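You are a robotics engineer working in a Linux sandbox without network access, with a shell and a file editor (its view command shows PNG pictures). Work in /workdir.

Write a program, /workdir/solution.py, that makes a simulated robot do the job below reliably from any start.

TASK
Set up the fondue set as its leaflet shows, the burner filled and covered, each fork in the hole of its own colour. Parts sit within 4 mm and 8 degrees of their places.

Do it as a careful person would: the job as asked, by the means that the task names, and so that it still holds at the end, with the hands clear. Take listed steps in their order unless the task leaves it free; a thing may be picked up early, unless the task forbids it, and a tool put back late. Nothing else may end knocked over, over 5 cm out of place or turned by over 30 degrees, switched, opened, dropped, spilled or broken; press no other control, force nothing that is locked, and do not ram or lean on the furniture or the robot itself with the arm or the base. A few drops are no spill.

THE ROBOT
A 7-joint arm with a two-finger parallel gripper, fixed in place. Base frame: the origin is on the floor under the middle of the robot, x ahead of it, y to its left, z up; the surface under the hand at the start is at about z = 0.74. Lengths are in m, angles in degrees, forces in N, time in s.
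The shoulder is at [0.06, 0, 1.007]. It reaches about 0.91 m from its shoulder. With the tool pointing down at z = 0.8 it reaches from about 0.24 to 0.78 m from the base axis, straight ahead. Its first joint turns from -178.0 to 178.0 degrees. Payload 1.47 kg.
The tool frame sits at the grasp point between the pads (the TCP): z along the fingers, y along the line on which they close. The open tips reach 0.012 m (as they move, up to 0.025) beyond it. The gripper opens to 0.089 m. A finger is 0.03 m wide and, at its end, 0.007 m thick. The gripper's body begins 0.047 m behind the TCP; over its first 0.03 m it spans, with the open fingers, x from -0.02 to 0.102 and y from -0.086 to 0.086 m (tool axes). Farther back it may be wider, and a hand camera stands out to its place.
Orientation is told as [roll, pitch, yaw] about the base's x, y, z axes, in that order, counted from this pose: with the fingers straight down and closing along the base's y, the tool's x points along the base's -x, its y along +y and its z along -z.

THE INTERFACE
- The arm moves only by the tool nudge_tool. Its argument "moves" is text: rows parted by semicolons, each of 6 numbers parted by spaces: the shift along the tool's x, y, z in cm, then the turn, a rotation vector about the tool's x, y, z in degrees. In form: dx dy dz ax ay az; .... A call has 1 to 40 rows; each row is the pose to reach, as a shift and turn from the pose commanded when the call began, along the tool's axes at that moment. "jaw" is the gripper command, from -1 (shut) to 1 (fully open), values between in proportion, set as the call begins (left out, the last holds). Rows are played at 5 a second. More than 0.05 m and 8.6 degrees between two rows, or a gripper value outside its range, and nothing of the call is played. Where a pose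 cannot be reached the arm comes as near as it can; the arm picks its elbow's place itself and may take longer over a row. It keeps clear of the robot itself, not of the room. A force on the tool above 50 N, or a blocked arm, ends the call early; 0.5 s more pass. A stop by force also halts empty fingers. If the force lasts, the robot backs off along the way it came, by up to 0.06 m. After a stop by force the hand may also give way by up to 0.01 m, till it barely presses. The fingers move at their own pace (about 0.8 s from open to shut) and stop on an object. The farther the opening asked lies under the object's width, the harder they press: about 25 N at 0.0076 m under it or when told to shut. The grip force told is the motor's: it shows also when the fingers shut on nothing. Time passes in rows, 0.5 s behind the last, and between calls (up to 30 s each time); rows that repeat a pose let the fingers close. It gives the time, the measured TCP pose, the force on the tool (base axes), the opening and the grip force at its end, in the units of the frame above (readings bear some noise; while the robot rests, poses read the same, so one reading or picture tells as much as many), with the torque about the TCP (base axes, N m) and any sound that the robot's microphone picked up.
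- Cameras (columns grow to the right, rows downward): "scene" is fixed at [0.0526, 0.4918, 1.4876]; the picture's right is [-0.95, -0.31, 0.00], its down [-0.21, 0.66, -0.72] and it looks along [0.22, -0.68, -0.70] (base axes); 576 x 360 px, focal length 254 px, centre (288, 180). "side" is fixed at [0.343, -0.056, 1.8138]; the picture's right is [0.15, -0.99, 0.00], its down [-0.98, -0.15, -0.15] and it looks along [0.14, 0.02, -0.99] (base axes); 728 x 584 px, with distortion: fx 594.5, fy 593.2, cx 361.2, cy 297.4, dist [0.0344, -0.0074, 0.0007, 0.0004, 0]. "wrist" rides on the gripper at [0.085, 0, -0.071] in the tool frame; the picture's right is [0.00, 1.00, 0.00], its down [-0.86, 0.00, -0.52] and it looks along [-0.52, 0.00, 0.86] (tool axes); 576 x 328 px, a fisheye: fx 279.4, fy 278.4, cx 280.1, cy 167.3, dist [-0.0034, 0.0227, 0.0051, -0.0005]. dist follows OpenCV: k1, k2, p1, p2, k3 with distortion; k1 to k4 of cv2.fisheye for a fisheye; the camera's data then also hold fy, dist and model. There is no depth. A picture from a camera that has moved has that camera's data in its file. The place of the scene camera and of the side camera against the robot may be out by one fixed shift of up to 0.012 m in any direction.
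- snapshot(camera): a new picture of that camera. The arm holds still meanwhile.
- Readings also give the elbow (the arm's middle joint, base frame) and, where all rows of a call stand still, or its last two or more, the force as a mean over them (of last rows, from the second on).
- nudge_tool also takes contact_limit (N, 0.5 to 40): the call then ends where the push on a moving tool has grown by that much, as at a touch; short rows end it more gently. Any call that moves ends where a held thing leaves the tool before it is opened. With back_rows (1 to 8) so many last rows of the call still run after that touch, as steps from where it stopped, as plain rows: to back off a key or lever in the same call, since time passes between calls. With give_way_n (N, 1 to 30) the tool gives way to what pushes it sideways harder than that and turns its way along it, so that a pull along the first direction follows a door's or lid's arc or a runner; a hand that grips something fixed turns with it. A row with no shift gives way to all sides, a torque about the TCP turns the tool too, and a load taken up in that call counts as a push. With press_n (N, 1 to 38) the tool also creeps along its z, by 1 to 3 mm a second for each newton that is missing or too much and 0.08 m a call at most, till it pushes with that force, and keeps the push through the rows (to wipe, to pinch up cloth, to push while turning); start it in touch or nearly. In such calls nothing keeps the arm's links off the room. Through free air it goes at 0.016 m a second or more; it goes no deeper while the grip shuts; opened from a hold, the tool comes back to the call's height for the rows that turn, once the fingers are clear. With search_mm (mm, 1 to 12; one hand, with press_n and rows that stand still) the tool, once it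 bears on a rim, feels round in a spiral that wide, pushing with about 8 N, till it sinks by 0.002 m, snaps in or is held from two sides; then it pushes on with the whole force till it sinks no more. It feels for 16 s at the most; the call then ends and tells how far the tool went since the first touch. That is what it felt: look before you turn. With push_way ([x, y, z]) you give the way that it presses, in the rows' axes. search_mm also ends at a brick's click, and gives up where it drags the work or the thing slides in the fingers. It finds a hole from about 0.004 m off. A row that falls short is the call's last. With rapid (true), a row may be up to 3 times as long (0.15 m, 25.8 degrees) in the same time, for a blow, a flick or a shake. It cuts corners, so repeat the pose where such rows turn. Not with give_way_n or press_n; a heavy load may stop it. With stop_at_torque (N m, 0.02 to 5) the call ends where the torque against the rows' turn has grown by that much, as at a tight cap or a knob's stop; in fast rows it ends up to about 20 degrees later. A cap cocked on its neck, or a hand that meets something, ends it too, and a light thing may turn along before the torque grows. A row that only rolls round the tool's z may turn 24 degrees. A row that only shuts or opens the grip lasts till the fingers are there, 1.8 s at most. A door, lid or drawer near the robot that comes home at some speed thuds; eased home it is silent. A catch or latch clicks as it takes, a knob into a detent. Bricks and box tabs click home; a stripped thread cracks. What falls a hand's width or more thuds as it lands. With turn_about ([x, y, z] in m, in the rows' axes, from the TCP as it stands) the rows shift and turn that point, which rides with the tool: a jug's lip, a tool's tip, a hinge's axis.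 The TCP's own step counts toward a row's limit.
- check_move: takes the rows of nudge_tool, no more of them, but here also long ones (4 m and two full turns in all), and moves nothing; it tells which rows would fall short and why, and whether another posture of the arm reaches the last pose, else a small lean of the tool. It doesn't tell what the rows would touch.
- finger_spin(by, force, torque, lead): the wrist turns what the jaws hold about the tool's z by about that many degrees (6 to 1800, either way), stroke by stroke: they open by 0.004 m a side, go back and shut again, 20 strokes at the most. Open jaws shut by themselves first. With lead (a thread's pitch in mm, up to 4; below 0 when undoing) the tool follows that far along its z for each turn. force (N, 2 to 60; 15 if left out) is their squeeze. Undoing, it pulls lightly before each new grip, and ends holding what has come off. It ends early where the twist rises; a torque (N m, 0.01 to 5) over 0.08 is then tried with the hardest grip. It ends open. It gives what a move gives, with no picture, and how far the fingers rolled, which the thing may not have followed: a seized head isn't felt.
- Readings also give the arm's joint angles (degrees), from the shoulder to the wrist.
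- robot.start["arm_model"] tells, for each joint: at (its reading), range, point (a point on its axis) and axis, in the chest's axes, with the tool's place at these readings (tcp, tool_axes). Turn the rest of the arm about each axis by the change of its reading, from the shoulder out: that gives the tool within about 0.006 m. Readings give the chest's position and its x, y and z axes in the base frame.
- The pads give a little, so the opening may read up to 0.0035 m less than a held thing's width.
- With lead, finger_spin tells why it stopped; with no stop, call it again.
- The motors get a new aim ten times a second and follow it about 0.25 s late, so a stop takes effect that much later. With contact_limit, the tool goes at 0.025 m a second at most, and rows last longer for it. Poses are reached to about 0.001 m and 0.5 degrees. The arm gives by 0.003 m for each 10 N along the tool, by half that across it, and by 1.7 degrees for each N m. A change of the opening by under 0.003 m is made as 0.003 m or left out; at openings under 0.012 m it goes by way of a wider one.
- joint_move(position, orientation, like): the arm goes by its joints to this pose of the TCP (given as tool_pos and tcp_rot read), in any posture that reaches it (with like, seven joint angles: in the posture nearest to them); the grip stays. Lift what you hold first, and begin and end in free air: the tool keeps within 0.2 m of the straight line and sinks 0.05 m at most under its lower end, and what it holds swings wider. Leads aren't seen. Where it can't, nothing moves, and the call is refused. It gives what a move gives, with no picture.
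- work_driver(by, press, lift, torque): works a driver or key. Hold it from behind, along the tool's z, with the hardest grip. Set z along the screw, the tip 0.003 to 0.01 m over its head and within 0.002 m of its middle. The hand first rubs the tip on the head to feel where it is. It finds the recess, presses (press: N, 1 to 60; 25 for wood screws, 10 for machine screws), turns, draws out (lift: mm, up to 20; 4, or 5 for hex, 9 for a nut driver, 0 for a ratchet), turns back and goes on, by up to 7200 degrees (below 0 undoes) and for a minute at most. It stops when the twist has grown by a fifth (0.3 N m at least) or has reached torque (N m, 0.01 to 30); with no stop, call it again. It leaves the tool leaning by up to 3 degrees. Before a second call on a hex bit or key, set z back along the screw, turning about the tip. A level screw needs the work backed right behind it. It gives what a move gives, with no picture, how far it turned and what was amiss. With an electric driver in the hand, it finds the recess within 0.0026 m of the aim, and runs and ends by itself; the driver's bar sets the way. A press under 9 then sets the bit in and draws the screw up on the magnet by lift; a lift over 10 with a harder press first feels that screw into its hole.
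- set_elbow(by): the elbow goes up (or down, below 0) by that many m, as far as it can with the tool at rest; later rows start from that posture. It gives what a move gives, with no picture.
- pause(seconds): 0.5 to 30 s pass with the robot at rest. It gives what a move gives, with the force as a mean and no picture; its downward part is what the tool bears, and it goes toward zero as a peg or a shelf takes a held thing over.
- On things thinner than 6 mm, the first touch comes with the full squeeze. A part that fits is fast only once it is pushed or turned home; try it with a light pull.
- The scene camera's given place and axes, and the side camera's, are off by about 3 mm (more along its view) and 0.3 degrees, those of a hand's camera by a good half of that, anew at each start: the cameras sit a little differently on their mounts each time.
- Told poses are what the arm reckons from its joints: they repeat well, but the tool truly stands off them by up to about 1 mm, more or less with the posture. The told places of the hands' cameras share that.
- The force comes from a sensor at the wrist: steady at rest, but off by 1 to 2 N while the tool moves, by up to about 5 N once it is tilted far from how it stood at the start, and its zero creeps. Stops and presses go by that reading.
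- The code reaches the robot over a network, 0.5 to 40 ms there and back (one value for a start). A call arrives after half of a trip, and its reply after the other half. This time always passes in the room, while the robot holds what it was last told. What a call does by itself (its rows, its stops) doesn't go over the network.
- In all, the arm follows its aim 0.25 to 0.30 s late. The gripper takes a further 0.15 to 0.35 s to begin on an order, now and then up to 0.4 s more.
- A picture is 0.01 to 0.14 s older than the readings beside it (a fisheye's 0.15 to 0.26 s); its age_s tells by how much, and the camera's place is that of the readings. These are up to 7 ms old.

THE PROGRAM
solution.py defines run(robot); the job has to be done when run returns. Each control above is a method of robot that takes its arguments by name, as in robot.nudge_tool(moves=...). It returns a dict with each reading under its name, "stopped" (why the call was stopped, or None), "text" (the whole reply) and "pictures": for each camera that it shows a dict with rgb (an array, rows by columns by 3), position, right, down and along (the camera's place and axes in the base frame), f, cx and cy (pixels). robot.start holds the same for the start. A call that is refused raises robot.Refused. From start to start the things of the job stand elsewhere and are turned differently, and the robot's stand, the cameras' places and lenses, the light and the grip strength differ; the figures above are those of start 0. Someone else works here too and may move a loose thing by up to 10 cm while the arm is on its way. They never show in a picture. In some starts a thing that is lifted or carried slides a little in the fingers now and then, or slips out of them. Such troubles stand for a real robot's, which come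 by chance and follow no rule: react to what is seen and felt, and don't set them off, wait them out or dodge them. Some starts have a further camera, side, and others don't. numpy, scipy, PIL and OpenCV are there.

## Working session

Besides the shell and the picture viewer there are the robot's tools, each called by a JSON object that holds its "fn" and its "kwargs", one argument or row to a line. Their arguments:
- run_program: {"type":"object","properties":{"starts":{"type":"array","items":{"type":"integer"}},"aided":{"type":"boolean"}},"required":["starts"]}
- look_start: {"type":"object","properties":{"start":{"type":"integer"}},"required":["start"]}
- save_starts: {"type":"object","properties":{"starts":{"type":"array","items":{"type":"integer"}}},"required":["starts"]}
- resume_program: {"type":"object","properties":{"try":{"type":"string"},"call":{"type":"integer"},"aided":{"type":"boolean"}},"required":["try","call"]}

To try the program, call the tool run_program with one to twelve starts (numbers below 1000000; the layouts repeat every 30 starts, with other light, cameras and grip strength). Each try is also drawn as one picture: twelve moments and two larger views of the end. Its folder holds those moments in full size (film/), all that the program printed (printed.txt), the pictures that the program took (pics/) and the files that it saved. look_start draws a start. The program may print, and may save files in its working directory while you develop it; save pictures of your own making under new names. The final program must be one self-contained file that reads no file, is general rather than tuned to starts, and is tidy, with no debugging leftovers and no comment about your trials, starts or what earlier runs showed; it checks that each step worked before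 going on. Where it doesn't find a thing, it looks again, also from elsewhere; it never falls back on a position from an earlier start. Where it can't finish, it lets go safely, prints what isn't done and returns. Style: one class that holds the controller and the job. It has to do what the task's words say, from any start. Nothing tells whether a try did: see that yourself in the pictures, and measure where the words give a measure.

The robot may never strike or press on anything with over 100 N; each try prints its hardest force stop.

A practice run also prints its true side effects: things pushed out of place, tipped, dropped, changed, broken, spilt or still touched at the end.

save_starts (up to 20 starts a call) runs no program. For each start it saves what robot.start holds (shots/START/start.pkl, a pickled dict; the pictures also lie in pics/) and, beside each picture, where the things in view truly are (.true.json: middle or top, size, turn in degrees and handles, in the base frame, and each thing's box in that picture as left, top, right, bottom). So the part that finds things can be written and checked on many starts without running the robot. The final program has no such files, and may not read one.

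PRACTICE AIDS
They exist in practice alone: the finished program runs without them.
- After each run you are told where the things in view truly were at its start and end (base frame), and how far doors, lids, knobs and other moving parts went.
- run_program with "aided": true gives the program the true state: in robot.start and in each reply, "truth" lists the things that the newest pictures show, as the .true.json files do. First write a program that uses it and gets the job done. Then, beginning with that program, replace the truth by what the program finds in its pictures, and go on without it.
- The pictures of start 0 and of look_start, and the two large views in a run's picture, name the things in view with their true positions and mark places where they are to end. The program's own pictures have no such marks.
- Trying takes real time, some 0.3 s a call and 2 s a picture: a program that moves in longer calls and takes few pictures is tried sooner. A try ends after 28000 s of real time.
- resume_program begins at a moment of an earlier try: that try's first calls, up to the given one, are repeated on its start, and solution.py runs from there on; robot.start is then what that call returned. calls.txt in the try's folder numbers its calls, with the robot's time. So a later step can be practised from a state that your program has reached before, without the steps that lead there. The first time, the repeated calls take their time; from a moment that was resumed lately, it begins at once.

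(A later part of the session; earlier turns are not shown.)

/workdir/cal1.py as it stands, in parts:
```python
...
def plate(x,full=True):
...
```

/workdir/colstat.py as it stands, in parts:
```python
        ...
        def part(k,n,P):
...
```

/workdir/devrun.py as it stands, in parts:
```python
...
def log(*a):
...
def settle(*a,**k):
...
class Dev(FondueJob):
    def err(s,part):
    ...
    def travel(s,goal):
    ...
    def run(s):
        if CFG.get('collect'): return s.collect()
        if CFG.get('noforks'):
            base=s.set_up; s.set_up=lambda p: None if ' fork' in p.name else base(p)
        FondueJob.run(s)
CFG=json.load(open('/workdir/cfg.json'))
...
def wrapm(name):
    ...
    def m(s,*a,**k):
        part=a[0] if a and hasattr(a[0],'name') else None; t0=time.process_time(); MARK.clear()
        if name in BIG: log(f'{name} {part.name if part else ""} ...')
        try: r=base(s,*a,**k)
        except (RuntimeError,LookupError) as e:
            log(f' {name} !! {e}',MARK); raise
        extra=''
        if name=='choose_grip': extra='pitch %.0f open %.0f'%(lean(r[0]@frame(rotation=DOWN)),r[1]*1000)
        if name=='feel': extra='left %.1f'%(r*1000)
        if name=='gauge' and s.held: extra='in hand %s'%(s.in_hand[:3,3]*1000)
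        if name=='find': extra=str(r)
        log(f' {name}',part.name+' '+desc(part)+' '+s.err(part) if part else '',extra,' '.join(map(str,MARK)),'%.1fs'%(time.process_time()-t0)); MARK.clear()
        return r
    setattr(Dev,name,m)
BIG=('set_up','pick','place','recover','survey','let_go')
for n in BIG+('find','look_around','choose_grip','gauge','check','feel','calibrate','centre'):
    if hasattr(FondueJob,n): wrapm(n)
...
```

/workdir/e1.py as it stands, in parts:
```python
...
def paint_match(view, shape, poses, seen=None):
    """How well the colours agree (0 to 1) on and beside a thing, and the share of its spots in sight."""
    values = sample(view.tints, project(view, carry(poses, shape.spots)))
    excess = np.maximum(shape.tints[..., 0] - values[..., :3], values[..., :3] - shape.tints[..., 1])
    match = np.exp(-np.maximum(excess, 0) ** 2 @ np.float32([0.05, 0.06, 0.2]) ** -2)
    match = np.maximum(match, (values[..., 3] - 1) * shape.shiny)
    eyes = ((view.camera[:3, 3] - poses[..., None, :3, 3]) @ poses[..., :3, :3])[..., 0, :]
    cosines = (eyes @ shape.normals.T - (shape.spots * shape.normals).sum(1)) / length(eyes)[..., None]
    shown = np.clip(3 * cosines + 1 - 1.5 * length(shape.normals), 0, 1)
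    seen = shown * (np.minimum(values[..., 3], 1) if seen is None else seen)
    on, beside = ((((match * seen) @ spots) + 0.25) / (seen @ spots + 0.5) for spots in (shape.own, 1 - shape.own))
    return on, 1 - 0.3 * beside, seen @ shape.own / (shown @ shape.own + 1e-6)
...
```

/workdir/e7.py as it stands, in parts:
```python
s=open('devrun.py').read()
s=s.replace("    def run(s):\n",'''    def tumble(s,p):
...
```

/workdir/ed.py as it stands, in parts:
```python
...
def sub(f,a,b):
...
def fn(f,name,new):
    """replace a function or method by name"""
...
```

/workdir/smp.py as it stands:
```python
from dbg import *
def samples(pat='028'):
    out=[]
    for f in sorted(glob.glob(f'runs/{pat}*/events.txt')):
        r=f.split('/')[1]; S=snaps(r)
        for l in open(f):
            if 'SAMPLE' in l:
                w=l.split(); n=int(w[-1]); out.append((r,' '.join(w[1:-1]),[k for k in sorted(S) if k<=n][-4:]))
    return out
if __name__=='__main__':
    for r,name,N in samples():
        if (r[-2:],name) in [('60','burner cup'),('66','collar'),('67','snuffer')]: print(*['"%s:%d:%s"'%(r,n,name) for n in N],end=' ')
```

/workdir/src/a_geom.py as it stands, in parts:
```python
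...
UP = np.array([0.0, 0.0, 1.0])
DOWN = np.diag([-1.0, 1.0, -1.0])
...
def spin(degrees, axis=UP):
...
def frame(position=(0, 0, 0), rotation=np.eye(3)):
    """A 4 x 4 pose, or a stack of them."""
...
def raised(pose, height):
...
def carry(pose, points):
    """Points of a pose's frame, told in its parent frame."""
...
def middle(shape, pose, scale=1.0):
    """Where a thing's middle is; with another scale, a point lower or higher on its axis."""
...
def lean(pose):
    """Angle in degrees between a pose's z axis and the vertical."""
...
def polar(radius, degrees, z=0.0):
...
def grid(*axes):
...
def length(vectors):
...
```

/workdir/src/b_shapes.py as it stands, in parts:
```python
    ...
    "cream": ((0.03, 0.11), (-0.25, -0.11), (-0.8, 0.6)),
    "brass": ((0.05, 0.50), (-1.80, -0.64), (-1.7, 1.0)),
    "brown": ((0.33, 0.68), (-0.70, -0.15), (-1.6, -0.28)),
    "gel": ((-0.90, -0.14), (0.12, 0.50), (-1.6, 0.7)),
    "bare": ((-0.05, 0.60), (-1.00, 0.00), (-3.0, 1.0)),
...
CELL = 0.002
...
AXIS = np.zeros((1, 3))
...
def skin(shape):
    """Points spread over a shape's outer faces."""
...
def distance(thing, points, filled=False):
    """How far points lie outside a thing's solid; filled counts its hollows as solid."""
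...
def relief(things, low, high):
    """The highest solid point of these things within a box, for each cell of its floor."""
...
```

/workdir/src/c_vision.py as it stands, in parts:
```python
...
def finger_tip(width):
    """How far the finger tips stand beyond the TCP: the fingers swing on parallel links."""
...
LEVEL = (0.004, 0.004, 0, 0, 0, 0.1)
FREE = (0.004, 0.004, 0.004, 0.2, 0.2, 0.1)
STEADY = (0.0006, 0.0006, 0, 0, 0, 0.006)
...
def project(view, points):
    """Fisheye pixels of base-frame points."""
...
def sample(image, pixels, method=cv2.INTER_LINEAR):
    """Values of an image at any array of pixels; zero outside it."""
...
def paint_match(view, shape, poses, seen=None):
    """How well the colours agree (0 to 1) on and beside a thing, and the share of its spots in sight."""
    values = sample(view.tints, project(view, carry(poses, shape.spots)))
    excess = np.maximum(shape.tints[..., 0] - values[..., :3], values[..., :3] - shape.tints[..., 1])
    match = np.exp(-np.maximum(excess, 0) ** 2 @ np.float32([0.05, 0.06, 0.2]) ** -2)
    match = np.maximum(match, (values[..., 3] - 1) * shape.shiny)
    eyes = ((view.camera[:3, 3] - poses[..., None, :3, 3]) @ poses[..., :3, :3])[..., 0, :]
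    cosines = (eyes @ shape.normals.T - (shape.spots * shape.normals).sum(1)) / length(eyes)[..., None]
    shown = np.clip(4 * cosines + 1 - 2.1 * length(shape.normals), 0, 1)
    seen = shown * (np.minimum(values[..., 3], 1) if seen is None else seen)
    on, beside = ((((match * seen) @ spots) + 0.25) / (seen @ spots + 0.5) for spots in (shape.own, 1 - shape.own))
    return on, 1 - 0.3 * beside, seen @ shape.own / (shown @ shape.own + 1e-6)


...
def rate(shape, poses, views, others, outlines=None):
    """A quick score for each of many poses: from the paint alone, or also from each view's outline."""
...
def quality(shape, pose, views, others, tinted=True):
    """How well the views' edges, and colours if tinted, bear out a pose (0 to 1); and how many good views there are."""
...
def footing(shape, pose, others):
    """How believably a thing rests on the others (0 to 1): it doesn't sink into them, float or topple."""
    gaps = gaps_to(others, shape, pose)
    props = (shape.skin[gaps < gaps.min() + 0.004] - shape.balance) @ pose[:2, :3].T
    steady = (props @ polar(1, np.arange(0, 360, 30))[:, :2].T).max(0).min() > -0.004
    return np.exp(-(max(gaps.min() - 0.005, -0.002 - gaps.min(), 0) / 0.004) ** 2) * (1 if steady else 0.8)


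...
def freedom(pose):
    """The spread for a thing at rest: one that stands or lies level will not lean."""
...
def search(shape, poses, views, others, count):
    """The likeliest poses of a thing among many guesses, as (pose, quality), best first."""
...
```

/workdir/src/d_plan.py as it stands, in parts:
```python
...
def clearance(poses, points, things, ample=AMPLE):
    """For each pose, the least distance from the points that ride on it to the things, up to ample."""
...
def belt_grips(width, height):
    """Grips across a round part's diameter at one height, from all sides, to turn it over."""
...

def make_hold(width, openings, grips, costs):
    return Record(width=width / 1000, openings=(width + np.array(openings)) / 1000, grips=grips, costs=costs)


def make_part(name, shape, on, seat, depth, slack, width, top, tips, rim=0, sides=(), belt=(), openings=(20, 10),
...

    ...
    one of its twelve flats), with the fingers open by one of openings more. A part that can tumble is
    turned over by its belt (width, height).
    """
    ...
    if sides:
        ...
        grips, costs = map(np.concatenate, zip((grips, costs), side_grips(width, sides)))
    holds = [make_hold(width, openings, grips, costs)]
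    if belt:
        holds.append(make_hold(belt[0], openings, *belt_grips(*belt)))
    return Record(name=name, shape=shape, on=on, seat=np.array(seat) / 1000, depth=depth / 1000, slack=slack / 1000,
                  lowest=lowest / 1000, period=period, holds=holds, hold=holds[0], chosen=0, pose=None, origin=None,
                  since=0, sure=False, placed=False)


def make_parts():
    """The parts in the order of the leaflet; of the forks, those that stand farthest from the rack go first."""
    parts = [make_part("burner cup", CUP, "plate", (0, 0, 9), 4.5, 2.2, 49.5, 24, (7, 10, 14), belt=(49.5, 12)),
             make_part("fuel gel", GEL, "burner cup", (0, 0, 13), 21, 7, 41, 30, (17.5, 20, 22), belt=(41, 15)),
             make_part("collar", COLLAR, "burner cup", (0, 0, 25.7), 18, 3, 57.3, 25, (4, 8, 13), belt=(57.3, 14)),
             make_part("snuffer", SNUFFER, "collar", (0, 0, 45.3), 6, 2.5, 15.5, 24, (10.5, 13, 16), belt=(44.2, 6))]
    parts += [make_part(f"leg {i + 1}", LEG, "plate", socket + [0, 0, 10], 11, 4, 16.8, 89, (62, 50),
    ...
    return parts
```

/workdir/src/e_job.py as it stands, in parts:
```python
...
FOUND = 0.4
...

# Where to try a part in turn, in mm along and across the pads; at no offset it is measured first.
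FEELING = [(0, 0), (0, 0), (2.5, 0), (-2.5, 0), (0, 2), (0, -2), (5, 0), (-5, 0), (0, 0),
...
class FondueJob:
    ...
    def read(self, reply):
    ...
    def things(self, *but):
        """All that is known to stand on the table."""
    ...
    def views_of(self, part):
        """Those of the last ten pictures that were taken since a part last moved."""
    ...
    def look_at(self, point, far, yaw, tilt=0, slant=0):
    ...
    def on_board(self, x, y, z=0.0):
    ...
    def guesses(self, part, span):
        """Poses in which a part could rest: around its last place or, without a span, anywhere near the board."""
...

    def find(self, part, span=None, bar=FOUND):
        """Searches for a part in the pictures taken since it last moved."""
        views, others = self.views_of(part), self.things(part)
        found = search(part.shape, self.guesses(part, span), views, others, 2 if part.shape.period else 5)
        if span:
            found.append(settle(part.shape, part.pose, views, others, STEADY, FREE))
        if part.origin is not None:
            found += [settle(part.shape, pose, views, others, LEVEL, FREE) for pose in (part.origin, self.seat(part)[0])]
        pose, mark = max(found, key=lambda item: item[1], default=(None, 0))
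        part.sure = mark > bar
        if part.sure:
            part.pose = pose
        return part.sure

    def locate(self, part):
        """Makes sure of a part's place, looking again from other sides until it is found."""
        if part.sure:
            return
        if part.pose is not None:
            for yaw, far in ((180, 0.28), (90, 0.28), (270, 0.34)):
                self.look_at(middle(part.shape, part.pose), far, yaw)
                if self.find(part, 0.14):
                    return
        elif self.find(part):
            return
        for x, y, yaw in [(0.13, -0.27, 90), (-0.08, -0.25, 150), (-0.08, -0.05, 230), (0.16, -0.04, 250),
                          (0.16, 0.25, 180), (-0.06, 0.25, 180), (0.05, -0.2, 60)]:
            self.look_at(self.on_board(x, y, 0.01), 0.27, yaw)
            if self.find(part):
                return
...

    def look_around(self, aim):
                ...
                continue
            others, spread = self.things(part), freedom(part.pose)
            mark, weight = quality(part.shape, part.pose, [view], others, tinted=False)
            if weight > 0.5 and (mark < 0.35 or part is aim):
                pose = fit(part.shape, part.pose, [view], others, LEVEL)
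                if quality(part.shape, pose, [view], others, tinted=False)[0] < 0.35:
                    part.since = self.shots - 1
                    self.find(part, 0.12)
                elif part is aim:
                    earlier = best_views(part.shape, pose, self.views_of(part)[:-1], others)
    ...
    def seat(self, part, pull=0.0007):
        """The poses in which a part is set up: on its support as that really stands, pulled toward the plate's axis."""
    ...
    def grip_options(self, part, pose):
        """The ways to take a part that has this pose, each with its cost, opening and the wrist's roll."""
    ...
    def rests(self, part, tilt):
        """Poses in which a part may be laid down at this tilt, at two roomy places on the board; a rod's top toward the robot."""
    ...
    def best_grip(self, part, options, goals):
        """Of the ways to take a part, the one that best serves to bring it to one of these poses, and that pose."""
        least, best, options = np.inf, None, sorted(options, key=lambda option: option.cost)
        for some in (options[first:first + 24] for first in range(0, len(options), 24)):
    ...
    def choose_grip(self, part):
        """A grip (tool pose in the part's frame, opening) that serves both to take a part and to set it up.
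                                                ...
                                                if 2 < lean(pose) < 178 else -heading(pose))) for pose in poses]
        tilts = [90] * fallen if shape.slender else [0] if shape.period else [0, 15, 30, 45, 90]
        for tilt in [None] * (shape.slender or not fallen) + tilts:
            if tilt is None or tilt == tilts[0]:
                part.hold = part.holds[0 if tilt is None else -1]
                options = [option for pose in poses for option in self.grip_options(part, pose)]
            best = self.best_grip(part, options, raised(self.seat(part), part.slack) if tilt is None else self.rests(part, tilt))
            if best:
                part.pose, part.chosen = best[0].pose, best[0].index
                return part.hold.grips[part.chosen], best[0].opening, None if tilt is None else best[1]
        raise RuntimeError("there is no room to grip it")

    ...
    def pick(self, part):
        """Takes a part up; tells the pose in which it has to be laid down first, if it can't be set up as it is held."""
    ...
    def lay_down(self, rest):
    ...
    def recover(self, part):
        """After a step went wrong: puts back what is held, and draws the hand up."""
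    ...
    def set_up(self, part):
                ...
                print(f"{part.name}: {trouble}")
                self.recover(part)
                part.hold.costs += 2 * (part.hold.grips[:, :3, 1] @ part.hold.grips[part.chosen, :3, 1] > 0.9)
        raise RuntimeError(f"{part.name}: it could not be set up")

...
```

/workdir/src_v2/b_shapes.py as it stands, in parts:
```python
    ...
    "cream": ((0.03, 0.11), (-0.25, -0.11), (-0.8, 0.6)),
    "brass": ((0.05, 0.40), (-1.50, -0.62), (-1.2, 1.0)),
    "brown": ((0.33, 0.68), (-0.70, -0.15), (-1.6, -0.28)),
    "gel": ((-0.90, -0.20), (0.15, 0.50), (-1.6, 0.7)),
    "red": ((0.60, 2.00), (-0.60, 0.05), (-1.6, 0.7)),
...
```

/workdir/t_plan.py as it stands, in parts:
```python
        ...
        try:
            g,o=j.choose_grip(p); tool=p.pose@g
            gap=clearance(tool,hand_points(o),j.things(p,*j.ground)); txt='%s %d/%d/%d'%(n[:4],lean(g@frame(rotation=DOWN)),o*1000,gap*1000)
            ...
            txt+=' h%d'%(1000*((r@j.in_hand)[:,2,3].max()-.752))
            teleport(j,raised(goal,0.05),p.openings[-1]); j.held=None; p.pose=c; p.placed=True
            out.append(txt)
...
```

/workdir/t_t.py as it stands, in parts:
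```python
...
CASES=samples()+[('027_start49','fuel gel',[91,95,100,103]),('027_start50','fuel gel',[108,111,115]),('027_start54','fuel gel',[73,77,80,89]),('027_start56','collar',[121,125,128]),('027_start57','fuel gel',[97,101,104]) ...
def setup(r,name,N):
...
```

View /workdir/v/m.png

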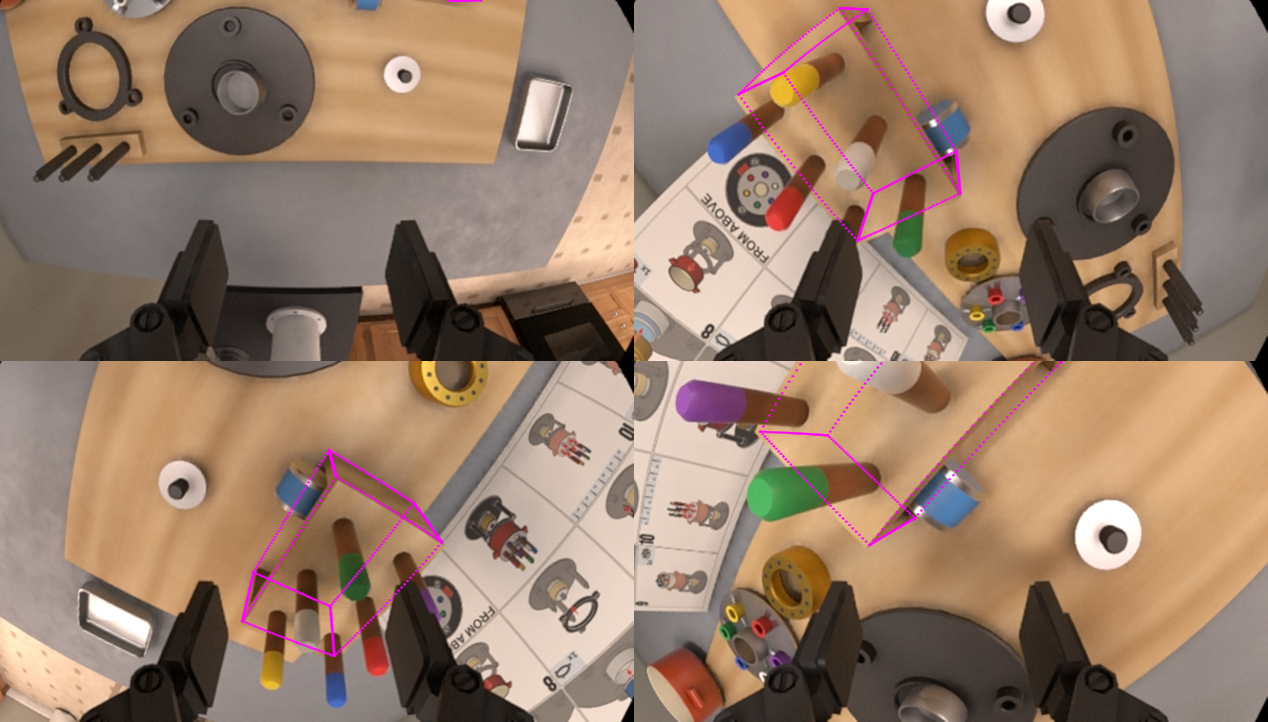

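```bash
cd /workdir; export OMP_NUM_THREADS=1; cat > e2.py <<'EOF'
from ed import *
sub(B,'"brass": ((0.05, 0.40), (-1.50, -0.62), (-1.2, 1.0))','"brass": ((0.05, 0.50), (-1.80, -0.64), (-1.7, 1.0))')
sub(B,'"gel": ((-0.90, -0.20), (0.15, 0.50)','"gel": ((-0.90, -0.14), (0.12, 0.50)')
sub(C,'np.clip(3 * cosines + 1 - 1.5 * length(shape.normals), 0, 1)','np.clip(4 * cosines + 1 - 2.1 * length(shape.normals), 0, 1)')
EOF
python3 e2.py; python3 - <<'EOF'
from t_t import *
r,name,N=[c for c in CASES if c[0].endswith('60') and c[1]=='burner cup'][0]; j,p,t=setup(r,name,N); sh=p.shape; O=j.things(p); V=j.views
p.pose=frame(np.array(t['centre'])+[.003,-.004,-.012]); G=j.guesses(p,.03)
s=rate(sh,G,V,O); d=length(middle(sh,G)-t['centre']); ax=G[:,:3,2]@np.array([-1,0.05,0])
good=(d<.005)&(abs(ax)>.95); print(good.sum(),s.max(),s[good].max(initial=0),d[abs(ax)>.95].min())
for lo,hi,e in ((0,55,sh.rims),(55,80,sh.flanks),(80,100,sh.flanks),(100,125,sh.flanks),(125,181,sh.soles[:len(sh.soles)//2:2])):
    k=(lean(G)>=lo)&(lean(G)<hi)&(s>.6*s.max()); x=rate(sh,G[k],V,O,[e]*4); i=x.argmax(); print(lo,hi,k.sum(),x.max(),d[k][i],ax[k][i])
print([ (f.pose[:3,3]) for f in j.furniture],t)
EOF
```

```text
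28 0.9598940853861939 0.9374338950325478 0.0015906888945342492
0 55 407 0.3526288008582868 0.0044091679612990615 -0.5727401182055474
55 80 572 0.4212607549994446 0.002872391154458381 0.882947564125061
80 100 1184 0.37647297317211625 0.005797276521285553 0.9677520416676998
100 125 541 0.407553445279896 0.0038590678477130446 -0.882947564125061
125 181 416 0.36043838264274697 0.0030190547725313034 -0.6427876353263855
[array([0.8006, 0.0039, 0.7464]), array([ 0.7046, -0.1703,  0.755 ]), array([0.4797, 0.2252, 0.755 ])] {'name': 'burner cup', 'centre': [0.498, 0.127, 0.777], 'size': [0.05, 0.05, 0.024], 'yaw': -88.0, 'tilt': 91, 'foot_top_z': [0.744, 0.81]}
```

```bash
cd /workdir; export OMP_NUM_THREADS=1; cat > e3.py <<'EOF'
from ed import *
fn(B,'resting','''
def resting(shape, leans, things, low, high, stride):
    """Poses of a thing at rest on others within a box: at every stride-th cell, those that no nearby lean lets sink."""
    border = int(length(shape.skin - shape.balance).max() / CELL) + 2
    heights = relief(things, low - [border * CELL, border * CELL, 0], high + [border * CELL, border * CELL, 0])
    heights[heights > high[2] - 1e-4] = 9
    rows, columns = (np.arange(border, size - border, stride) for size in heights.shape)
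    spots, poses = low[:2] + (grid(rows, columns) - border + 0.5) * CELL, []
    ways, angles = np.transpose([(way, angle) for angle in leans for way in np.linspace(
        0, 360, int(np.ceil(30 * np.sin(np.radians(angle)) ** 0.6 - 0.1)) or 1, endpoint=False)])
    tilts = spin(ways) @ spin(angles, [0, 1, 0]) @ spin(-ways * bool(shape.period))
    for rotations in tilts @ spin(np.arange(0, shape.period or 1, 15))[:, None]:
        levels = np.zeros((len(tilts), len(rows), len(columns)), np.float32)
        for level, points in zip(levels, np.float32((shape.skin - shape.balance) @ rotations.transpose(0, 2, 1))):
            for (i, j), z in zip(np.int32(np.round(points[:, :2] / CELL)) + border, points[:, 2]):
                np.maximum(level, heights[i::stride, j::stride][:len(rows), :len(columns)] - z, out=level)
        levels = levels.reshape(len(tilts), -1)
        for level, rotation in zip(levels, rotations):
            steady = (level < levels[rotations[:, :, 2] @ rotation[:, 2] > 0.96].min(0) + 0.0005) & (level < 2)
            poses.append(np.float32(frame(np.c_[spots, level][steady], rotation) @ frame(-shape.balance)))
    return np.concatenate(poses)
''')
fn(E,'guesses','''
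    def guesses(self, part, span):
        """Poses in which a part could rest: around its last place or, without a span, anywhere near the board."""
        shape, others, board = part.shape, self.things(part), self.plate.pose[2, 3]
        centre = middle(shape, part.pose) if span else self.on_board(0.03, 0)
        low, high = (np.r_[centre[:2] + side * np.array([span or 0.32, span or 0.5]), board - 0.013] for side in (-1, 1))
        if shape.slender and part.pose is None:
            return frame(grid(*(np.arange(a, b, 0.003) for a, b in zip(low[:2], high[:2])), [board + 0.003]))
        leans, stride = np.arange(0, 31, 7.5), 2 if shape.radius < 0.04 else 3
        if shape.slender:
            leans = np.r_[0, np.arange(48, 133, 6)]
        if part.origin is None:
            poses = resting(shape, leans[leans < 45], self.ground, low, high + 0.04 * UP, stride)
            for other in others:
                poses = poses[distance(other, middle(shape, poses, 0.8), filled=True) > 0.002]
            return poses
        if len(shape.soles):
            leans = np.arange(0, 181, 7.5)
        poses = resting(shape, leans, others, low, high + 0.09 * UP, stride)
        on_top = resting(shape, leans, others, self.on_board(-0.09, -0.09, 0.07), self.on_board(0.09, 0.09, 0.2), stride)
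        return np.concatenate([poses, on_top[middle(shape, on_top)[:, 2] > board + 0.1]])
''')
EOF
python3 e3.py; python3 t_t.py "burner cup,fuel gel" & python3 t_t.py "collar,snuffer,fork ring,pot" > /tmp/o2; wait; cat /tmp/o2
```

```text
60 burner cup 4 tilt 91 0.45 0mm l92 a177 | 0.41 0mm l87 a-1 | 0.21 3mm l41 a-28 | 0.17 10mm l171 a-74 | 0.13 9mm l89 a93 11319 4s
60 fuel gel 4 tilt 90 0.58 1mm l90 a-43 | 0.55 1mm l89 a136 | 0.19 6mm l0 a0 | 0.13 42mm l180 a13 | 0.10 3mm l89 a-96 7835 4s
61 burner cup 4 tilt 0 0.67 1mm l180 a0 | 0.62 1mm l0 a0 | 0.22 18mm l89 a-47 | 0.22 15mm l89 a30 | 0.19 18mm l89 a126 9142 4s
61 fuel gel 4 tilt 90 0.47 1mm l90 a-18 | 0.46 1mm l90 a161 | 0.22 2mm l21 a-53 | 0.13 3mm l95 a97 | 0.12 2mm l90 a-80 10598 4s
62 burner cup 4 tilt 16 0.59 2mm l161 a106 | 0.58 2mm l160 a106 | 0.58 2mm l161 a104 | 0.58 1mm l15 a-76 | 0.57 1mm l14 a-78 10673 4s
62 fuel gel 4 tilt 90 0.25 7mm l104 a-36 | 0.20 41mm l152 a14 | 0.15 32mm l162 a110 | 0.15 77mm l142 a69 | 0.14 40mm l167 a-43 12974 4s
66 burner cup 4 tilt 14 0.70 0mm l165 a-99 | 0.64 0mm l12 a77 | 0.32 4mm l134 a176 | 0.29 8mm l137 a126 | 0.25 9mm l81 a-54 12817 4s
66 fuel gel 4 tilt 90 0.13 63mm l137 a72 | 0.09 72mm l156 a55 | 0.09 42mm l180 a8 | 0.06 73mm l180 a-16 | 0.05 65mm l180 a-16 3828 4s
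67 burner cup 4 tilt 0 0.63 0mm l0 a0 | 0.61 0mm l180 a2 | 0.34 7mm l34 a-40 | 0.21 18mm l89 a-107 | 0.20 16mm l89 a9 11129 4s
49 fuel gel 4 tilt 103 0.63 1mm l102 a11 | 0.63 1mm l101 a11 | 0.63 1mm l102 a11 | 0.51 2mm l107 a12 | 0.22 7mm l116 a-170 14185 4s
50 fuel gel 3 tilt 90 0.48 2mm l89 a-68 | 0.44 2mm l91 a111 | 0.41 2mm l89 a111 | 0.20 6mm l0 a0 | 0.16 12mm l89 a28 9743 4s
54 fuel gel 4 tilt 0 0.51 1mm l0 a0 | 0.46 8mm l28 a-54 | 0.38 10mm l44 a-64 | 0.36 8mm l33 a-95 | 0.19 6mm l90 a81 10826 5s
57 fuel gel 2 tilt 90 0.50 3mm l90 a-102 | 0.49 3mm l88 a-102 | 0.43 3mm l90 a78 | 0.15 6mm l0 a0 | 0.14 8mm l90 a-5 9643 2s
60 fork ring 4 tilt 13 0.67 1mm l12 a-166 5028 4s
60 pot 4 tilt 0 0.15 19mm l21 a69 | 0.11 32mm l29 a-143 | 0.01 26mm l29 a-45 | 0.01 20mm l21 a-161 | 0.00 19mm l5 a86 14885 6s
61 fork ring 4 tilt 3 0.72 1mm l2 a-179 4668 4s
62 fork ring 4 tilt 16 0.65 2mm l16 a170 4464 4s
62 pot 4 tilt 1 0.55 2mm l2 a50 | 0.50 2mm l4 a68 | 0.49 2mm l0 a-33 | 0.36 2mm l1 a18 13012 5s
64 snuffer 4 tilt 0 0.71 1mm l0 a0 | 0.55 10mm l179 a99 | 0.54 10mm l179 a105 | 0.54 10mm l179 a148 | 0.53 10mm l179 a105 21504 4s
64 fork ring 4 tilt 9 0.72 0mm l9 a-142 3901 4s
64 pot 4 tilt 15 0.12 32mm l24 a63 | 0.08 42mm l28 a-162 | 0.06 25mm l29 a33 | 0.03 13mm l27 a13 | 0.01 25mm l28 a-66 13684 6s
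66 collar 4 tilt 155 0.48 0mm l155 a-175 | 0.35 1mm l20 a4 | 0.24 1mm l23 a-135 | 0.18 9mm l58 a139 | 0.17 9mm l74 a-92 10936 4s
66 snuffer 4 tilt 0 0.78 2mm l0 a114 | 0.56 11mm l178 a-87 | 0.56 11mm l178 a-83 | 0.56 11mm l178 a-82 | 0.16 10mm l89 a115 16873 4s
66 fork ring 4 tilt 0 0.73 1mm l0 a0 3168 4s
67 collar 4 tilt 147 0.48 1mm l147 a-171 | 0.46 1mm l145 a-162 | 0.33 1mm l29 a9 | 0.23 1mm l152 a89 | 0.23 4mm l36 a-67 12056 5s
67 snuffer 4 tilt 135 0.56 2mm l132 a110 | 0.52 2mm l130 a114 | 0.52 1mm l132 a114 | 0.32 4mm l137 a101 | 0.29 6mm l139 a157 16685 4s
67 fork ring 4 tilt 0 0.71 1mm l0 a0 2928 4s
67 pot 4 tilt 17 0.60 1mm l16 a-98 | 0.60 1mm l16 a-98 | 0.50 3mm l10 a-93 | 0.42 1mm l17 a-100 | 0.32 7mm l28 a-87 15121 7s
56 collar 3 tilt 180 0.47 2mm l180 a-5 | 0.36 3mm l0 a0 | 0.17 16mm l90 a-169 | 0.15 17mm l89 a39 | 0.13 17mm l89 a101 7680 4s
```

```bash
cd /workdir; export OMP_NUM_THREADS=1; cat > e4.py <<'EOF'
from ed import *
fn(D,'make_hold','''
def end_grips(shape):
    """Grips by the two ends of a round part that lies on its side."""
    azimuth, roll, depth = grid(np.arange(0, 360, 15), [90, -90], [0.022, 0.014]).T
    rotation = spin(azimuth) @ spin(-90, [0, 1, 0]) @ spin(roll)
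    ahead = depth - shape.walls[0, 2] - finger_tip(shape.height)
    return frame(UP * shape.height / 2 + rotation[:, :, 2] * ahead[:, None], rotation), -300 * depth


def make_hold(width, openings, tilts, grips, costs):
    """A way to hold a part, and the tilts in which to lay it down from that, best first; None stands for its seat."""
    return Record(width=width / 1000, openings=(width + np.array(openings)) / 1000, tilts=tilts, grips=grips, costs=costs)
''')
sub(D,'''    holds = [make_hold(width, openings, grips, costs)]
    if belt:
        holds.append(make_hold(belt[0], openings, *belt_grips(*belt)))
''','''    holds = [make_hold(width, openings, [None] if belt else [None, 90 if sides else 0], grips, costs)]
    if belt:
        holds.append(make_hold(belt[0], openings, [0, 15, 30, 45, 90], *belt_grips(*belt)))
    if belt and belt[0] == width:
        holds.append(make_hold(1000 * shape.height, openings, [90], *end_grips(shape)))
''')
sub(E,'''        tilts = [90] * fallen if shape.slender else [0] if shape.period else [0, 15, 30, 45, 90]
        for tilt in [None] * (shape.slender or not fallen) + tilts:
            if tilt is None or tilt == tilts[0]:
                part.hold = part.holds[0 if tilt is None else -1]
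                options = [option for pose in poses for option in self.grip_options(part, pose)]
            best = self.best_grip(part, options, raised(self.seat(part), part.slack) if tilt is None else self.rests(part, tilt))
            if best:
                part.pose, part.chosen = best[0].pose, best[0].index
                return part.hold.grips[part.chosen], best[0].opening, None if tilt is None else best[1]
''','''        for hold in part.holds[1:] if fallen and not shape.slender else part.holds:
            part.hold = hold
            options = [option for pose in poses for option in self.grip_options(part, pose)]
            for tilt in hold.tilts:
                goals = raised(self.seat(part), part.slack) if tilt is None else self.rests(part, tilt)
                option, goal = self.best_grip(part, options, goals)
                if option:
                    part.pose, part.chosen = option.pose, option.index
                    return hold.grips[option.index], option.opening, None if tilt is None else goal
''')
sub(E,'least, best, options = np.inf, None, sorted','least, best, options = np.inf, (None, None), sorted')
sub(E,'''                self.recover(part)
                part.hold.costs += 2 * (part.hold.grips[:, :3, 1] @ part.hold.grips[part.chosen, :3, 1] > 0.9)
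''','''                self.recover(part)
                part.hold.costs += 2 * (part.hold.grips[:, :3, 1] @ part.closing > 0.9)
''')
sub(E,'part.pose, part.chosen = option.pose, option.index','part.pose, part.closing = option.pose, hold.grips[option.index, :3, 1]')
sub(D,'hold=holds[0], chosen=0,','hold=holds[0], closing=UP,')
sub(E,'''        on_top = resting(''','''        beneath = resting(shape, leans, self.ground, low, high + 0.09 * UP, stride)
        beneath = beneath[clearance(frame(middle(shape, beneath)), AXIS, self.things(part, *self.ground), 0.1) < shape.radius]
        on_top = resting(''')
sub(E,'np.concatenate([poses, on_top[','np.concatenate([poses, beneath, on_top[')
sub(C,'''    return np.exp(-(max(gaps.min() - 0.005, -0.002 - gaps.min(), 0) / 0.004) ** 2) * (1 if steady else 0.8)''','''    misfit = max(gaps.min() - 0.005, -0.002 - gaps.min(), 0) / 0.004
    return (0.6 + 0.4 * np.exp(-misfit ** 2)) * (1 if steady else 0.8)''')
sub(C,'rests on the others (0 to 1)','rests on the others (up to 1)')
fn(E,'find','''
    def find(self, part, span=None, bar=FOUND):
        """Searches for a part in the pictures taken since it last moved; it takes clear signs to think it upside down."""
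        views, others = self.views_of(part), self.things(part)
        count = 2 if part.shape.period and part.origin is None else 6
        found = search(part.shape, self.guesses(part, span), views, others, count)
        if span:
            found.append(settle(part.shape, part.pose, views, others, STEADY, FREE))
        if part.origin is not None:
            found += [settle(part.shape, pose, views, others, LEVEL, FREE) for pose in (part.origin, self.seat(part)[0])]
        pose, mark = max(found, key=lambda item: item[1] * (0.85 if lean(item[0]) > 125 else 1), default=(None, 0))
        part.sure = mark > bar
        if part.sure:
            part.pose = pose
        return part.sure

    def inspect(self, part):
        """Finds a part anew from close by and from three sides; one that lies is seen from both its ends."""
        way = np.degrees(np.arctan2(part.pose[1, 2], part.pose[0, 2])) % 180
        for yaw in way + np.array([0, 90, 180]) if abs(lean(part.pose) - 90) < 35 else (70, 180, 290):
            self.look_at(middle(part.shape, part.pose), 0.17 + part.shape.radius, yaw, slant=15)
        return self.find(part, 0.04, bar=0.34)
''')
fn(E,'locate','''
    def locate(self, part):
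        """Makes sure of a part's place: looks around where it was, then all over the board, until it is found."""
        if part.sure or part.pose is None and self.find(part):
            return
        last, looks = part.pose, [(self.on_board(x, y, 0.01), yaw, None) for x, y, yaw in SEARCH]
        if last is not None:
            looks = [(middle(part.shape, last), yaw, 0.14) for yaw in (180, 90, 270)] + looks
        for point, yaw, span in looks:
            self.look_at(point, 0.28, yaw)
            if self.find(part, span, bar=0.28) and self.inspect(part):
                return
            part.pose = last
        raise LookupError(f"{part.name}: it was not found")
''')
sub(E,'''# Where to try a part in turn''','''# Where to look for a lost part: x and y from the plate, and the hand's yaw.
SEARCH = [(0.13, -0.27, 90), (-0.08, -0.25, 150), (-0.08, -0.05, 230), (0.16, -0.04, 250), (0.16, 0.25, 180),
          (-0.06, 0.25, 180), (0.05, -0.2, 60)]

# Where to try a part in turn''')
sub(E,'''            others, spread = self.things(part), freedom(part.pose)
''','''            others, spread, bar = self.things(part), freedom(part.pose), 0.35 if lean(part.pose) < 45 else 0.25
''')
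sub(E,'(mark < 0.35 or part is aim)','(mark < bar or part is aim)')
sub(E,'''tinted=False)[0] < 0.35:
                    part.since = self.shots - 1
                    self.find(part, 0.12)
''','''tinted=False)[0] < bar:
                    part.since = self.shots - 1
                    part.sure = self.find(part, 0.12) and part.origin is None
''')
s=open('devrun.py').read()
s=s.replace('p.width','p.hold.width').replace("'choose_grip','gauge'","'choose_grip','inspect','gauge'").replace("'survey','let_go')","'survey','let_go','lay_down')")
s=s.replace("extra='pitch %.0f open %.0f'%(lean(r[0]@frame(rotation=DOWN)),r[1]*1000)","extra='pitch %.0f open %.0f'%(lean(r[0]@frame(rotation=DOWN)),r[1]*1000)+(' hold %d rest %s l%.0f'%([h is part.hold for h in part.holds].index(True),r[2][:3,3]*1000,lean(r[2])) if r[2] is not None else '')")
s=s.replace('''        if CFG.get('noforks'):
''','''        if CFG.get('upset'):
            plain=s.set_up
            def upset(p):
                s.travel(s.aim)
                if p.name in CFG['upset']:
                    keep=p.holds; goals=[90] if s.rng.random()<CFG.get('side',.4) and p.name!='snuffer' else [90,180] if p.name!='snuffer' else [100]
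                    try:
                        for g in goals:
                            h=Record(**{**vars(keep[-1 if len(keep)<2 else 1]),'tilts':[g] if g<180 else [180,165,150,135]}); p.holds=[h,h]
                            s.lay_down(s.pick(p)); s.locate(p); log(' SAMPLE',p.name,s.robot.n); print(p.name,'upset',g,s.err(p),'l%.0f'%lean(p.pose))
                    except RuntimeError as e: print('upset',p.name,e); s.recover(p)
                    p.holds=keep
                plain(p)
            s.set_up=upset
        if CFG.get('only'):
            base0=s.set_up; s.set_up=lambda p: base0(p) if p.name in CFG['only'] else None
        if CFG.get('noforks'):
''')
open('devrun.py','w').write(s)
s=open('t_plan.py').read().replace('g,o=j.choose_grip(p)','g,o,rest=j.choose_grip(p); assert rest is None,n').replace('p.width','p.hold.width').replace('p.openings','p.hold.openings'); open('t_plan.py','w').write(s)
EOF
python3 e4.py; cat > t_d.py <<'EOF'
# offline detour planning for the tumbled samples
from t_t import *
for r,name,N in CASES:
    if name not in sys.argv[1].split(','): continue
    j,p,t=setup(r,name,N); t0=time.time(); p.pose=frame(np.array(t['centre'])+[.003,-.004,-.012])
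    ok=j.find(p,.04,.34); out='%s %s tilt %d found %d %.0fmm l%d %.0fs'%(r[-2:],name,t['tilt'],ok,1000*length(middle(p.shape,p.pose)-t['centre']),lean(p.pose),time.time()-t0)
    for k in range(4*ok):
        t0=time.time()
        try: g,o,rest=j.choose_grip(p)
        except RuntimeError as e: out+=' **%s'%e; break
        out+=' | h%d pick %d'%([h is p.hold for h in p.holds].index(True),lean((p.pose@g)[:3,:3]@DOWN))
        if rest is None: out+=' seat'; break
        out+=' put %d l%d at %s %.0fs'%(lean((rest@g)[:3,:3]@DOWN),round(lean(rest)),(rest[:2,3]*1000).round(),time.time()-t0)
        p.pose=rest if lean(rest)>50 else frame([*rest[:2,3],.752])
    print(out,flush=True)
EOF
python3 t_d.py "burner cup,fuel gel" & python3 t_d.py "collar,snuffer,fork ring,pot" > /tmp/o2; wait; cat /tmp/o2
```

```text
60 burner cup tilt 91 found 1 0mm l87 6s | h1 pick 27 put 59 l0 at [ 565. -180.] 0s | h0 pick 0 seat
60 fuel gel tilt 90 found 1 1mm l90 6s | h1 pick 30 put 59 l30 at [ 493. -263.] 0s | h0 pick 0 seat
61 burner cup tilt 0 found 1 1mm l0 7s | h0 pick 0 seat
61 fuel gel tilt 90 found 1 1mm l89 6s | h1 pick 19 put 55 l15 at [ 519. -204.] 0s | h0 pick 0 seat
62 burner cup tilt 16 found 1 1mm l15 7s | h0 pick 15 seat
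62 fuel gel tilt 90 found 1 1mm l90 6s | h2 pick 30 put 0 l90 at [497. -46.] 1s | h1 pick 49 put 39 l0 at [ 490. -149.] 0s | h0 pick 0 seat
66 burner cup tilt 14 found 1 0mm l12 6s | h0 pick 12 seat
66 fuel gel tilt 90 found 0 6mm l0 5s
67 burner cup tilt 0 found 1 0mm l0 6s | h0 pick 0 seat
49 fuel gel tilt 103 found 1 1mm l102 5s | h1 pick 32 put 55 l15 at [ 592. -203.] 0s | h0 pick 0 seat
50 fuel gel tilt 90 found 1 2mm l89 4s | h1 pick 20 put 55 l15 at [ 493. -282.] 0s | h0 pick 0 seat
54 fuel gel tilt 0 found 1 1mm l0 5s | h0 pick 0 seat
57 fuel gel tilt 90 found 1 3mm l90 3s | h1 pick 30 put 59 l0 at [ 549. -201.] 0s | h0 pick 0 seat
60 fork ring tilt 13 found 1 1mm l12 6s | h0 pick 14 seat
60 pot tilt 0 found 0 22mm l0 8s
61 fork ring tilt 3 found 1 1mm l2 7s | h0 pick 32 seat
62 fork ring tilt 16 found 1 2mm l16 7s | h0 pick 16 put 0 l0 at [ 490. -149.] 1s | h0 pick 30 seat
62 pot tilt 1 found 1 2mm l1 8s | h0 pick 1 seat
64 snuffer tilt 0 found 1 1mm l0 6s | h0 pick 0 seat
64 fork ring tilt 9 found 1 0mm l9 6s | h0 pick 23 seat
64 pot tilt 15 found 0 22mm l0 8s
66 collar tilt 155 found 1 0mm l155 6s | h1 pick 30 put 40 l90 at [ 610. -263.] 1s | h1 pick 29 put 59 l0 at [ 610. -250.] 0s | h0 pick 0 seat
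66 snuffer tilt 0 found 1 2mm l0 5s | h0 pick 0 seat
66 fork ring tilt 0 found 1 1mm l0 6s | h0 pick 30 seat
67 collar tilt 147 found 1 1mm l146 5s | h1 pick 16 put 40 l90 at [ 565. -298.] 1s | h1 pick 29 put 59 l0 at [ 565. -300.] 0s | h0 pick 0 seat
67 snuffer tilt 135 found 1 2mm l133 5s | h1 pick 33 put 9 l90 at [ 550. -267.] 1s | h1 pick 49 put 25 l15 at [ 550. -273.] 1s | h0 pick 0 seat
67 fork ring tilt 0 found 1 1mm l0 6s | h0 pick 20 seat
67 pot tilt 17 found 1 1mm l17 8s | h0 pick 17 seat
56 collar tilt 180 found 1 2mm l180 4s | h1 pick 40 put 50 l90 at [ 550. -212.] 1s | h1 pick 29 put 59 l0 at [ 580. -300.] 0s | h0 pick 0 seat
```

```bash
cd /workdir; export OMP_NUM_THREADS=1; cat > e5.py <<'EOF'
from ed import *
sub(D,'''        holds.append(make_hold(belt[0], openings, [0, 15, 30, 45, 90], *belt_grips(*belt)))
''','''        holds.append(make_hold(belt[0], openings, [0, 15, 30, 45, *belt[2:]], *belt_grips(*belt[:2])))
''')
sub(D,'turned over by its belt (width, height).','turned over by its belt (width, height, and the steep tilts at which it may be let go).')
sub(D,'belt=(49.5, 12)','belt=(49.5, 12, 90)'); sub(D,'belt=(41, 15)','belt=(41, 15, 90)'); sub(D,'belt=(57.3, 14)','belt=(57.3, 14, 90)'); sub(D,'belt=(44.2, 6)','belt=(44.2, 6, 60, 135)')
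EOF
python3 e5.py; python3 t_d.py snuffer; python3 dbg.py 028_start60 171 175; cp v/m.png v/a.png; python3 dbg.py 028_start64 137 141; python3 -c "
import cv2,numpy as np
cv2.imwrite('v/m.png',np.vstack([cv2.imread('v/a.png'),cv2.imread('v/m.png')]))"
```

```text
64 snuffer tilt 0 found 1 1mm l0 5s | h0 pick 0 seat
66 snuffer tilt 0 found 1 2mm l0 5s | h0 pick 0 seat
67 snuffer tilt 135 found 1 2mm l133 6s | h1 pick 33 put 39 l60 at [ 550. -265.] 0s | h1 pick 29 put 15 l15 at [ 517. -195.] 1s | h0 pick 0 seat
```

View /workdir/v/m.png

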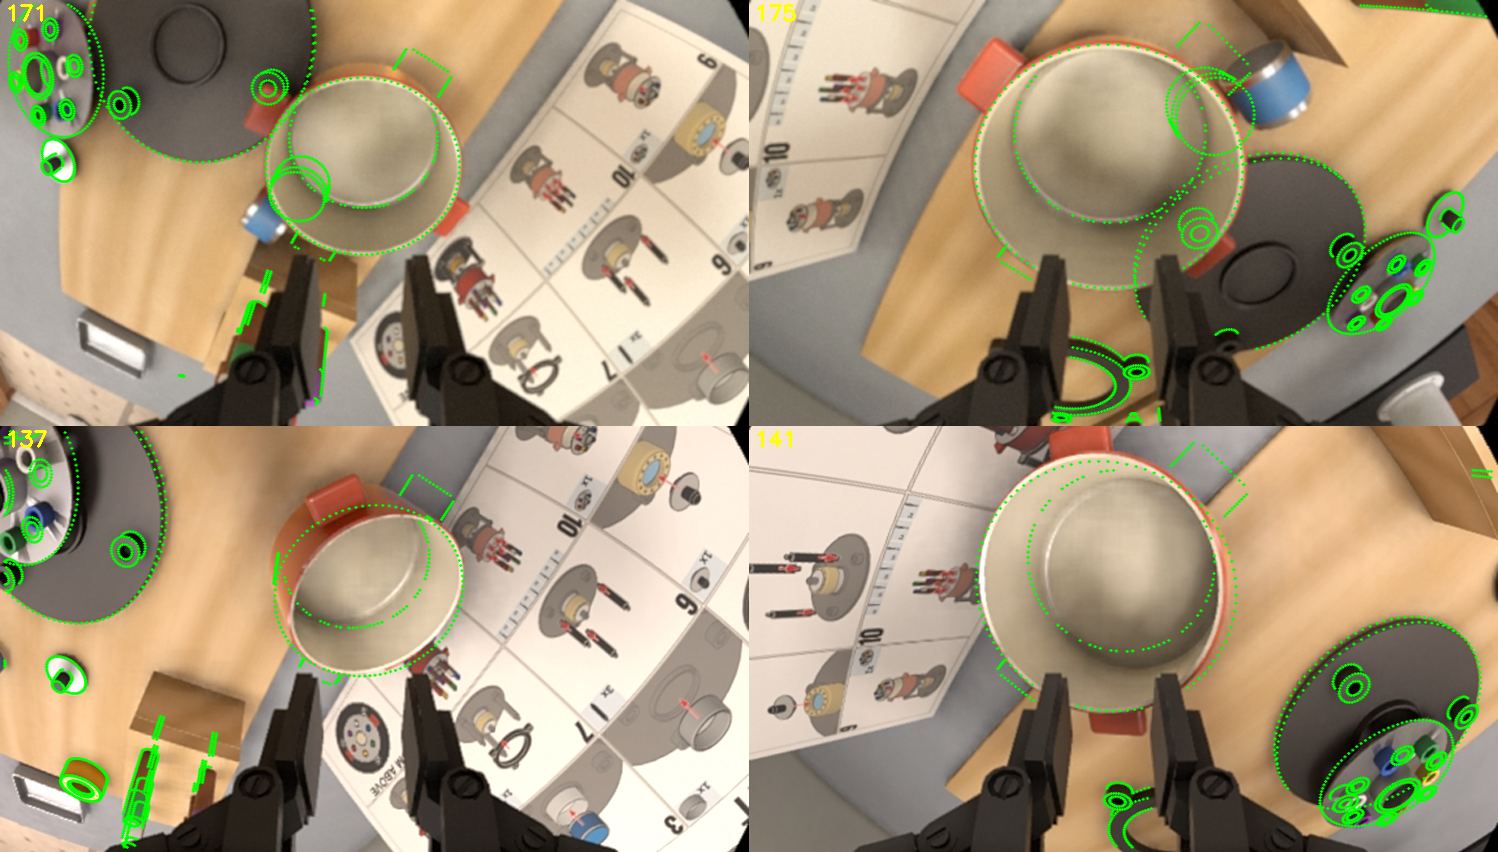

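```bash
cd /workdir; export OMP_NUM_THREADS=1; python3 - <<'EOF'
from t_t import *
np.set_printoptions(precision=2)
for rr in ('60','64','62','67'):
    r,name,N=[c for c in CASES if c[0].endswith(rr) and c[1]=='pot'][0]; j,p,t=setup(r,name,N); sh=p.shape; O=j.things(p)
    P=[frame(t['centre'],spin(float(t['tilt']),polar(1,w))@spin(t['yaw']+90.))@frame(-UP*sh.height/2) for w in range(0,360,30)]
    P=[fit(sh,q,j.views,O,(.001,.001,.001,.1,.1,.1)) for q in P]; M=[quality(sh,q,j.views,O)[0] for q in P]; q=P[int(np.argmax(M))]
    print(rr,'%.2f'%max(M),'foot %.2f'%footing(sh,q,O),[('%.2f/%.2f'%(quality(sh,q,[v],O,False)[0],paint_match(v,sh,q)[0])) for v in j.views])
    for v in j.views: print('   ',np.median(sample(v.tints,project(v,carry(q,sh.spots[:16])))[:,:3],0),np.median(sample(v.tints,project(v,carry(q,sh.spots[22:30])))[:,:3],0))
    p.pose=frame(np.array(t['centre'])+[.003,-.004,-.012]); G=j.guesses(p,.04); s=rate(sh,G,j.views,O)
    d=length(carry(G,sh.skin[:8])-carry(q,sh.skin[:8])).max(1); d=np.minimum(d,length(carry(G@frame(rotation=spin(180.)),sh.skin[:8])-carry(q,sh.skin[:8])).max(1)); print('   nearest',d.min(),s[d.argmin()],s.max())
EOF
```

```text
60 0.56 foot 0.48 ['0.51/0.47', '0.58/0.95', '0.63/0.91', '0.73/0.76']
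    [ 0.06 -0.12  0.09] [ 0.14 -0.02  0.26]
    [ 0.08 -0.17 -0.07] [ 0.77 -0.26  0.15]
    [ 0.11 -0.23 -0.28] [ 0.68 -0.21 -0.14]
    [ 0.11 -0.24 -0.26] [ 0.67 -0.26  0.01]
   nearest 0.0035818631516971533 0.8330489297989687 0.8330489297989687
64 0.67 foot 0.48 ['0.57/0.99', '0.73/0.90', '0.68/0.82', '0.69/0.95']
    [ 0.07 -0.16  0.01] [ 0.8  -0.28 -0.04]
    [ 0.06 -0.15 -0.01] [ 0.87 -0.35 -0.07]
    [ 0.07 -0.18 -0.17] [ 0.46 -0.26 -0.16]
    [ 0.07 -0.19 -0.23] [ 0.86 -0.35 -0.35]
   nearest 0.004371457273152584 0.8432162101437591 0.8432162101437591
62 0.56 foot 1.00 ['0.59/0.82', '0.61/0.99', '0.58/0.72', '0.69/0.83']
    [ 0.05 -0.13  0.04] [ 0.56 -0.14 -0.03]
    [ 0.07 -0.17 -0.05] [ 0.82 -0.3   0.08]
    [ 0.08 -0.21 -0.14] [ 0.45 -0.13  0.09]
    [ 0.08 -0.17 -0.11] [ 0.52 -0.19  0.08]
   nearest 0.0033820481288793546 0.7168279074948308 0.7962241436584213
67 0.62 foot 1.00 ['0.59/0.91', '0.77/0.82', '0.67/0.79', '0.68/0.93']
    [ 0.07 -0.16 -0.04] [ 0.73 -0.21  0.05]
    [ 0.07 -0.15 -0.15] [ 0.48 -0.1   0.19]
    [ 0.07 -0.17 -0.11] [ 0.48 -0.12  0.02]
    [ 0.08 -0.15 -0.23] [ 0.67 -0.19  0.02]
   nearest 0.002712946285883147 0.7788715326547854 0.8314785624176781
```

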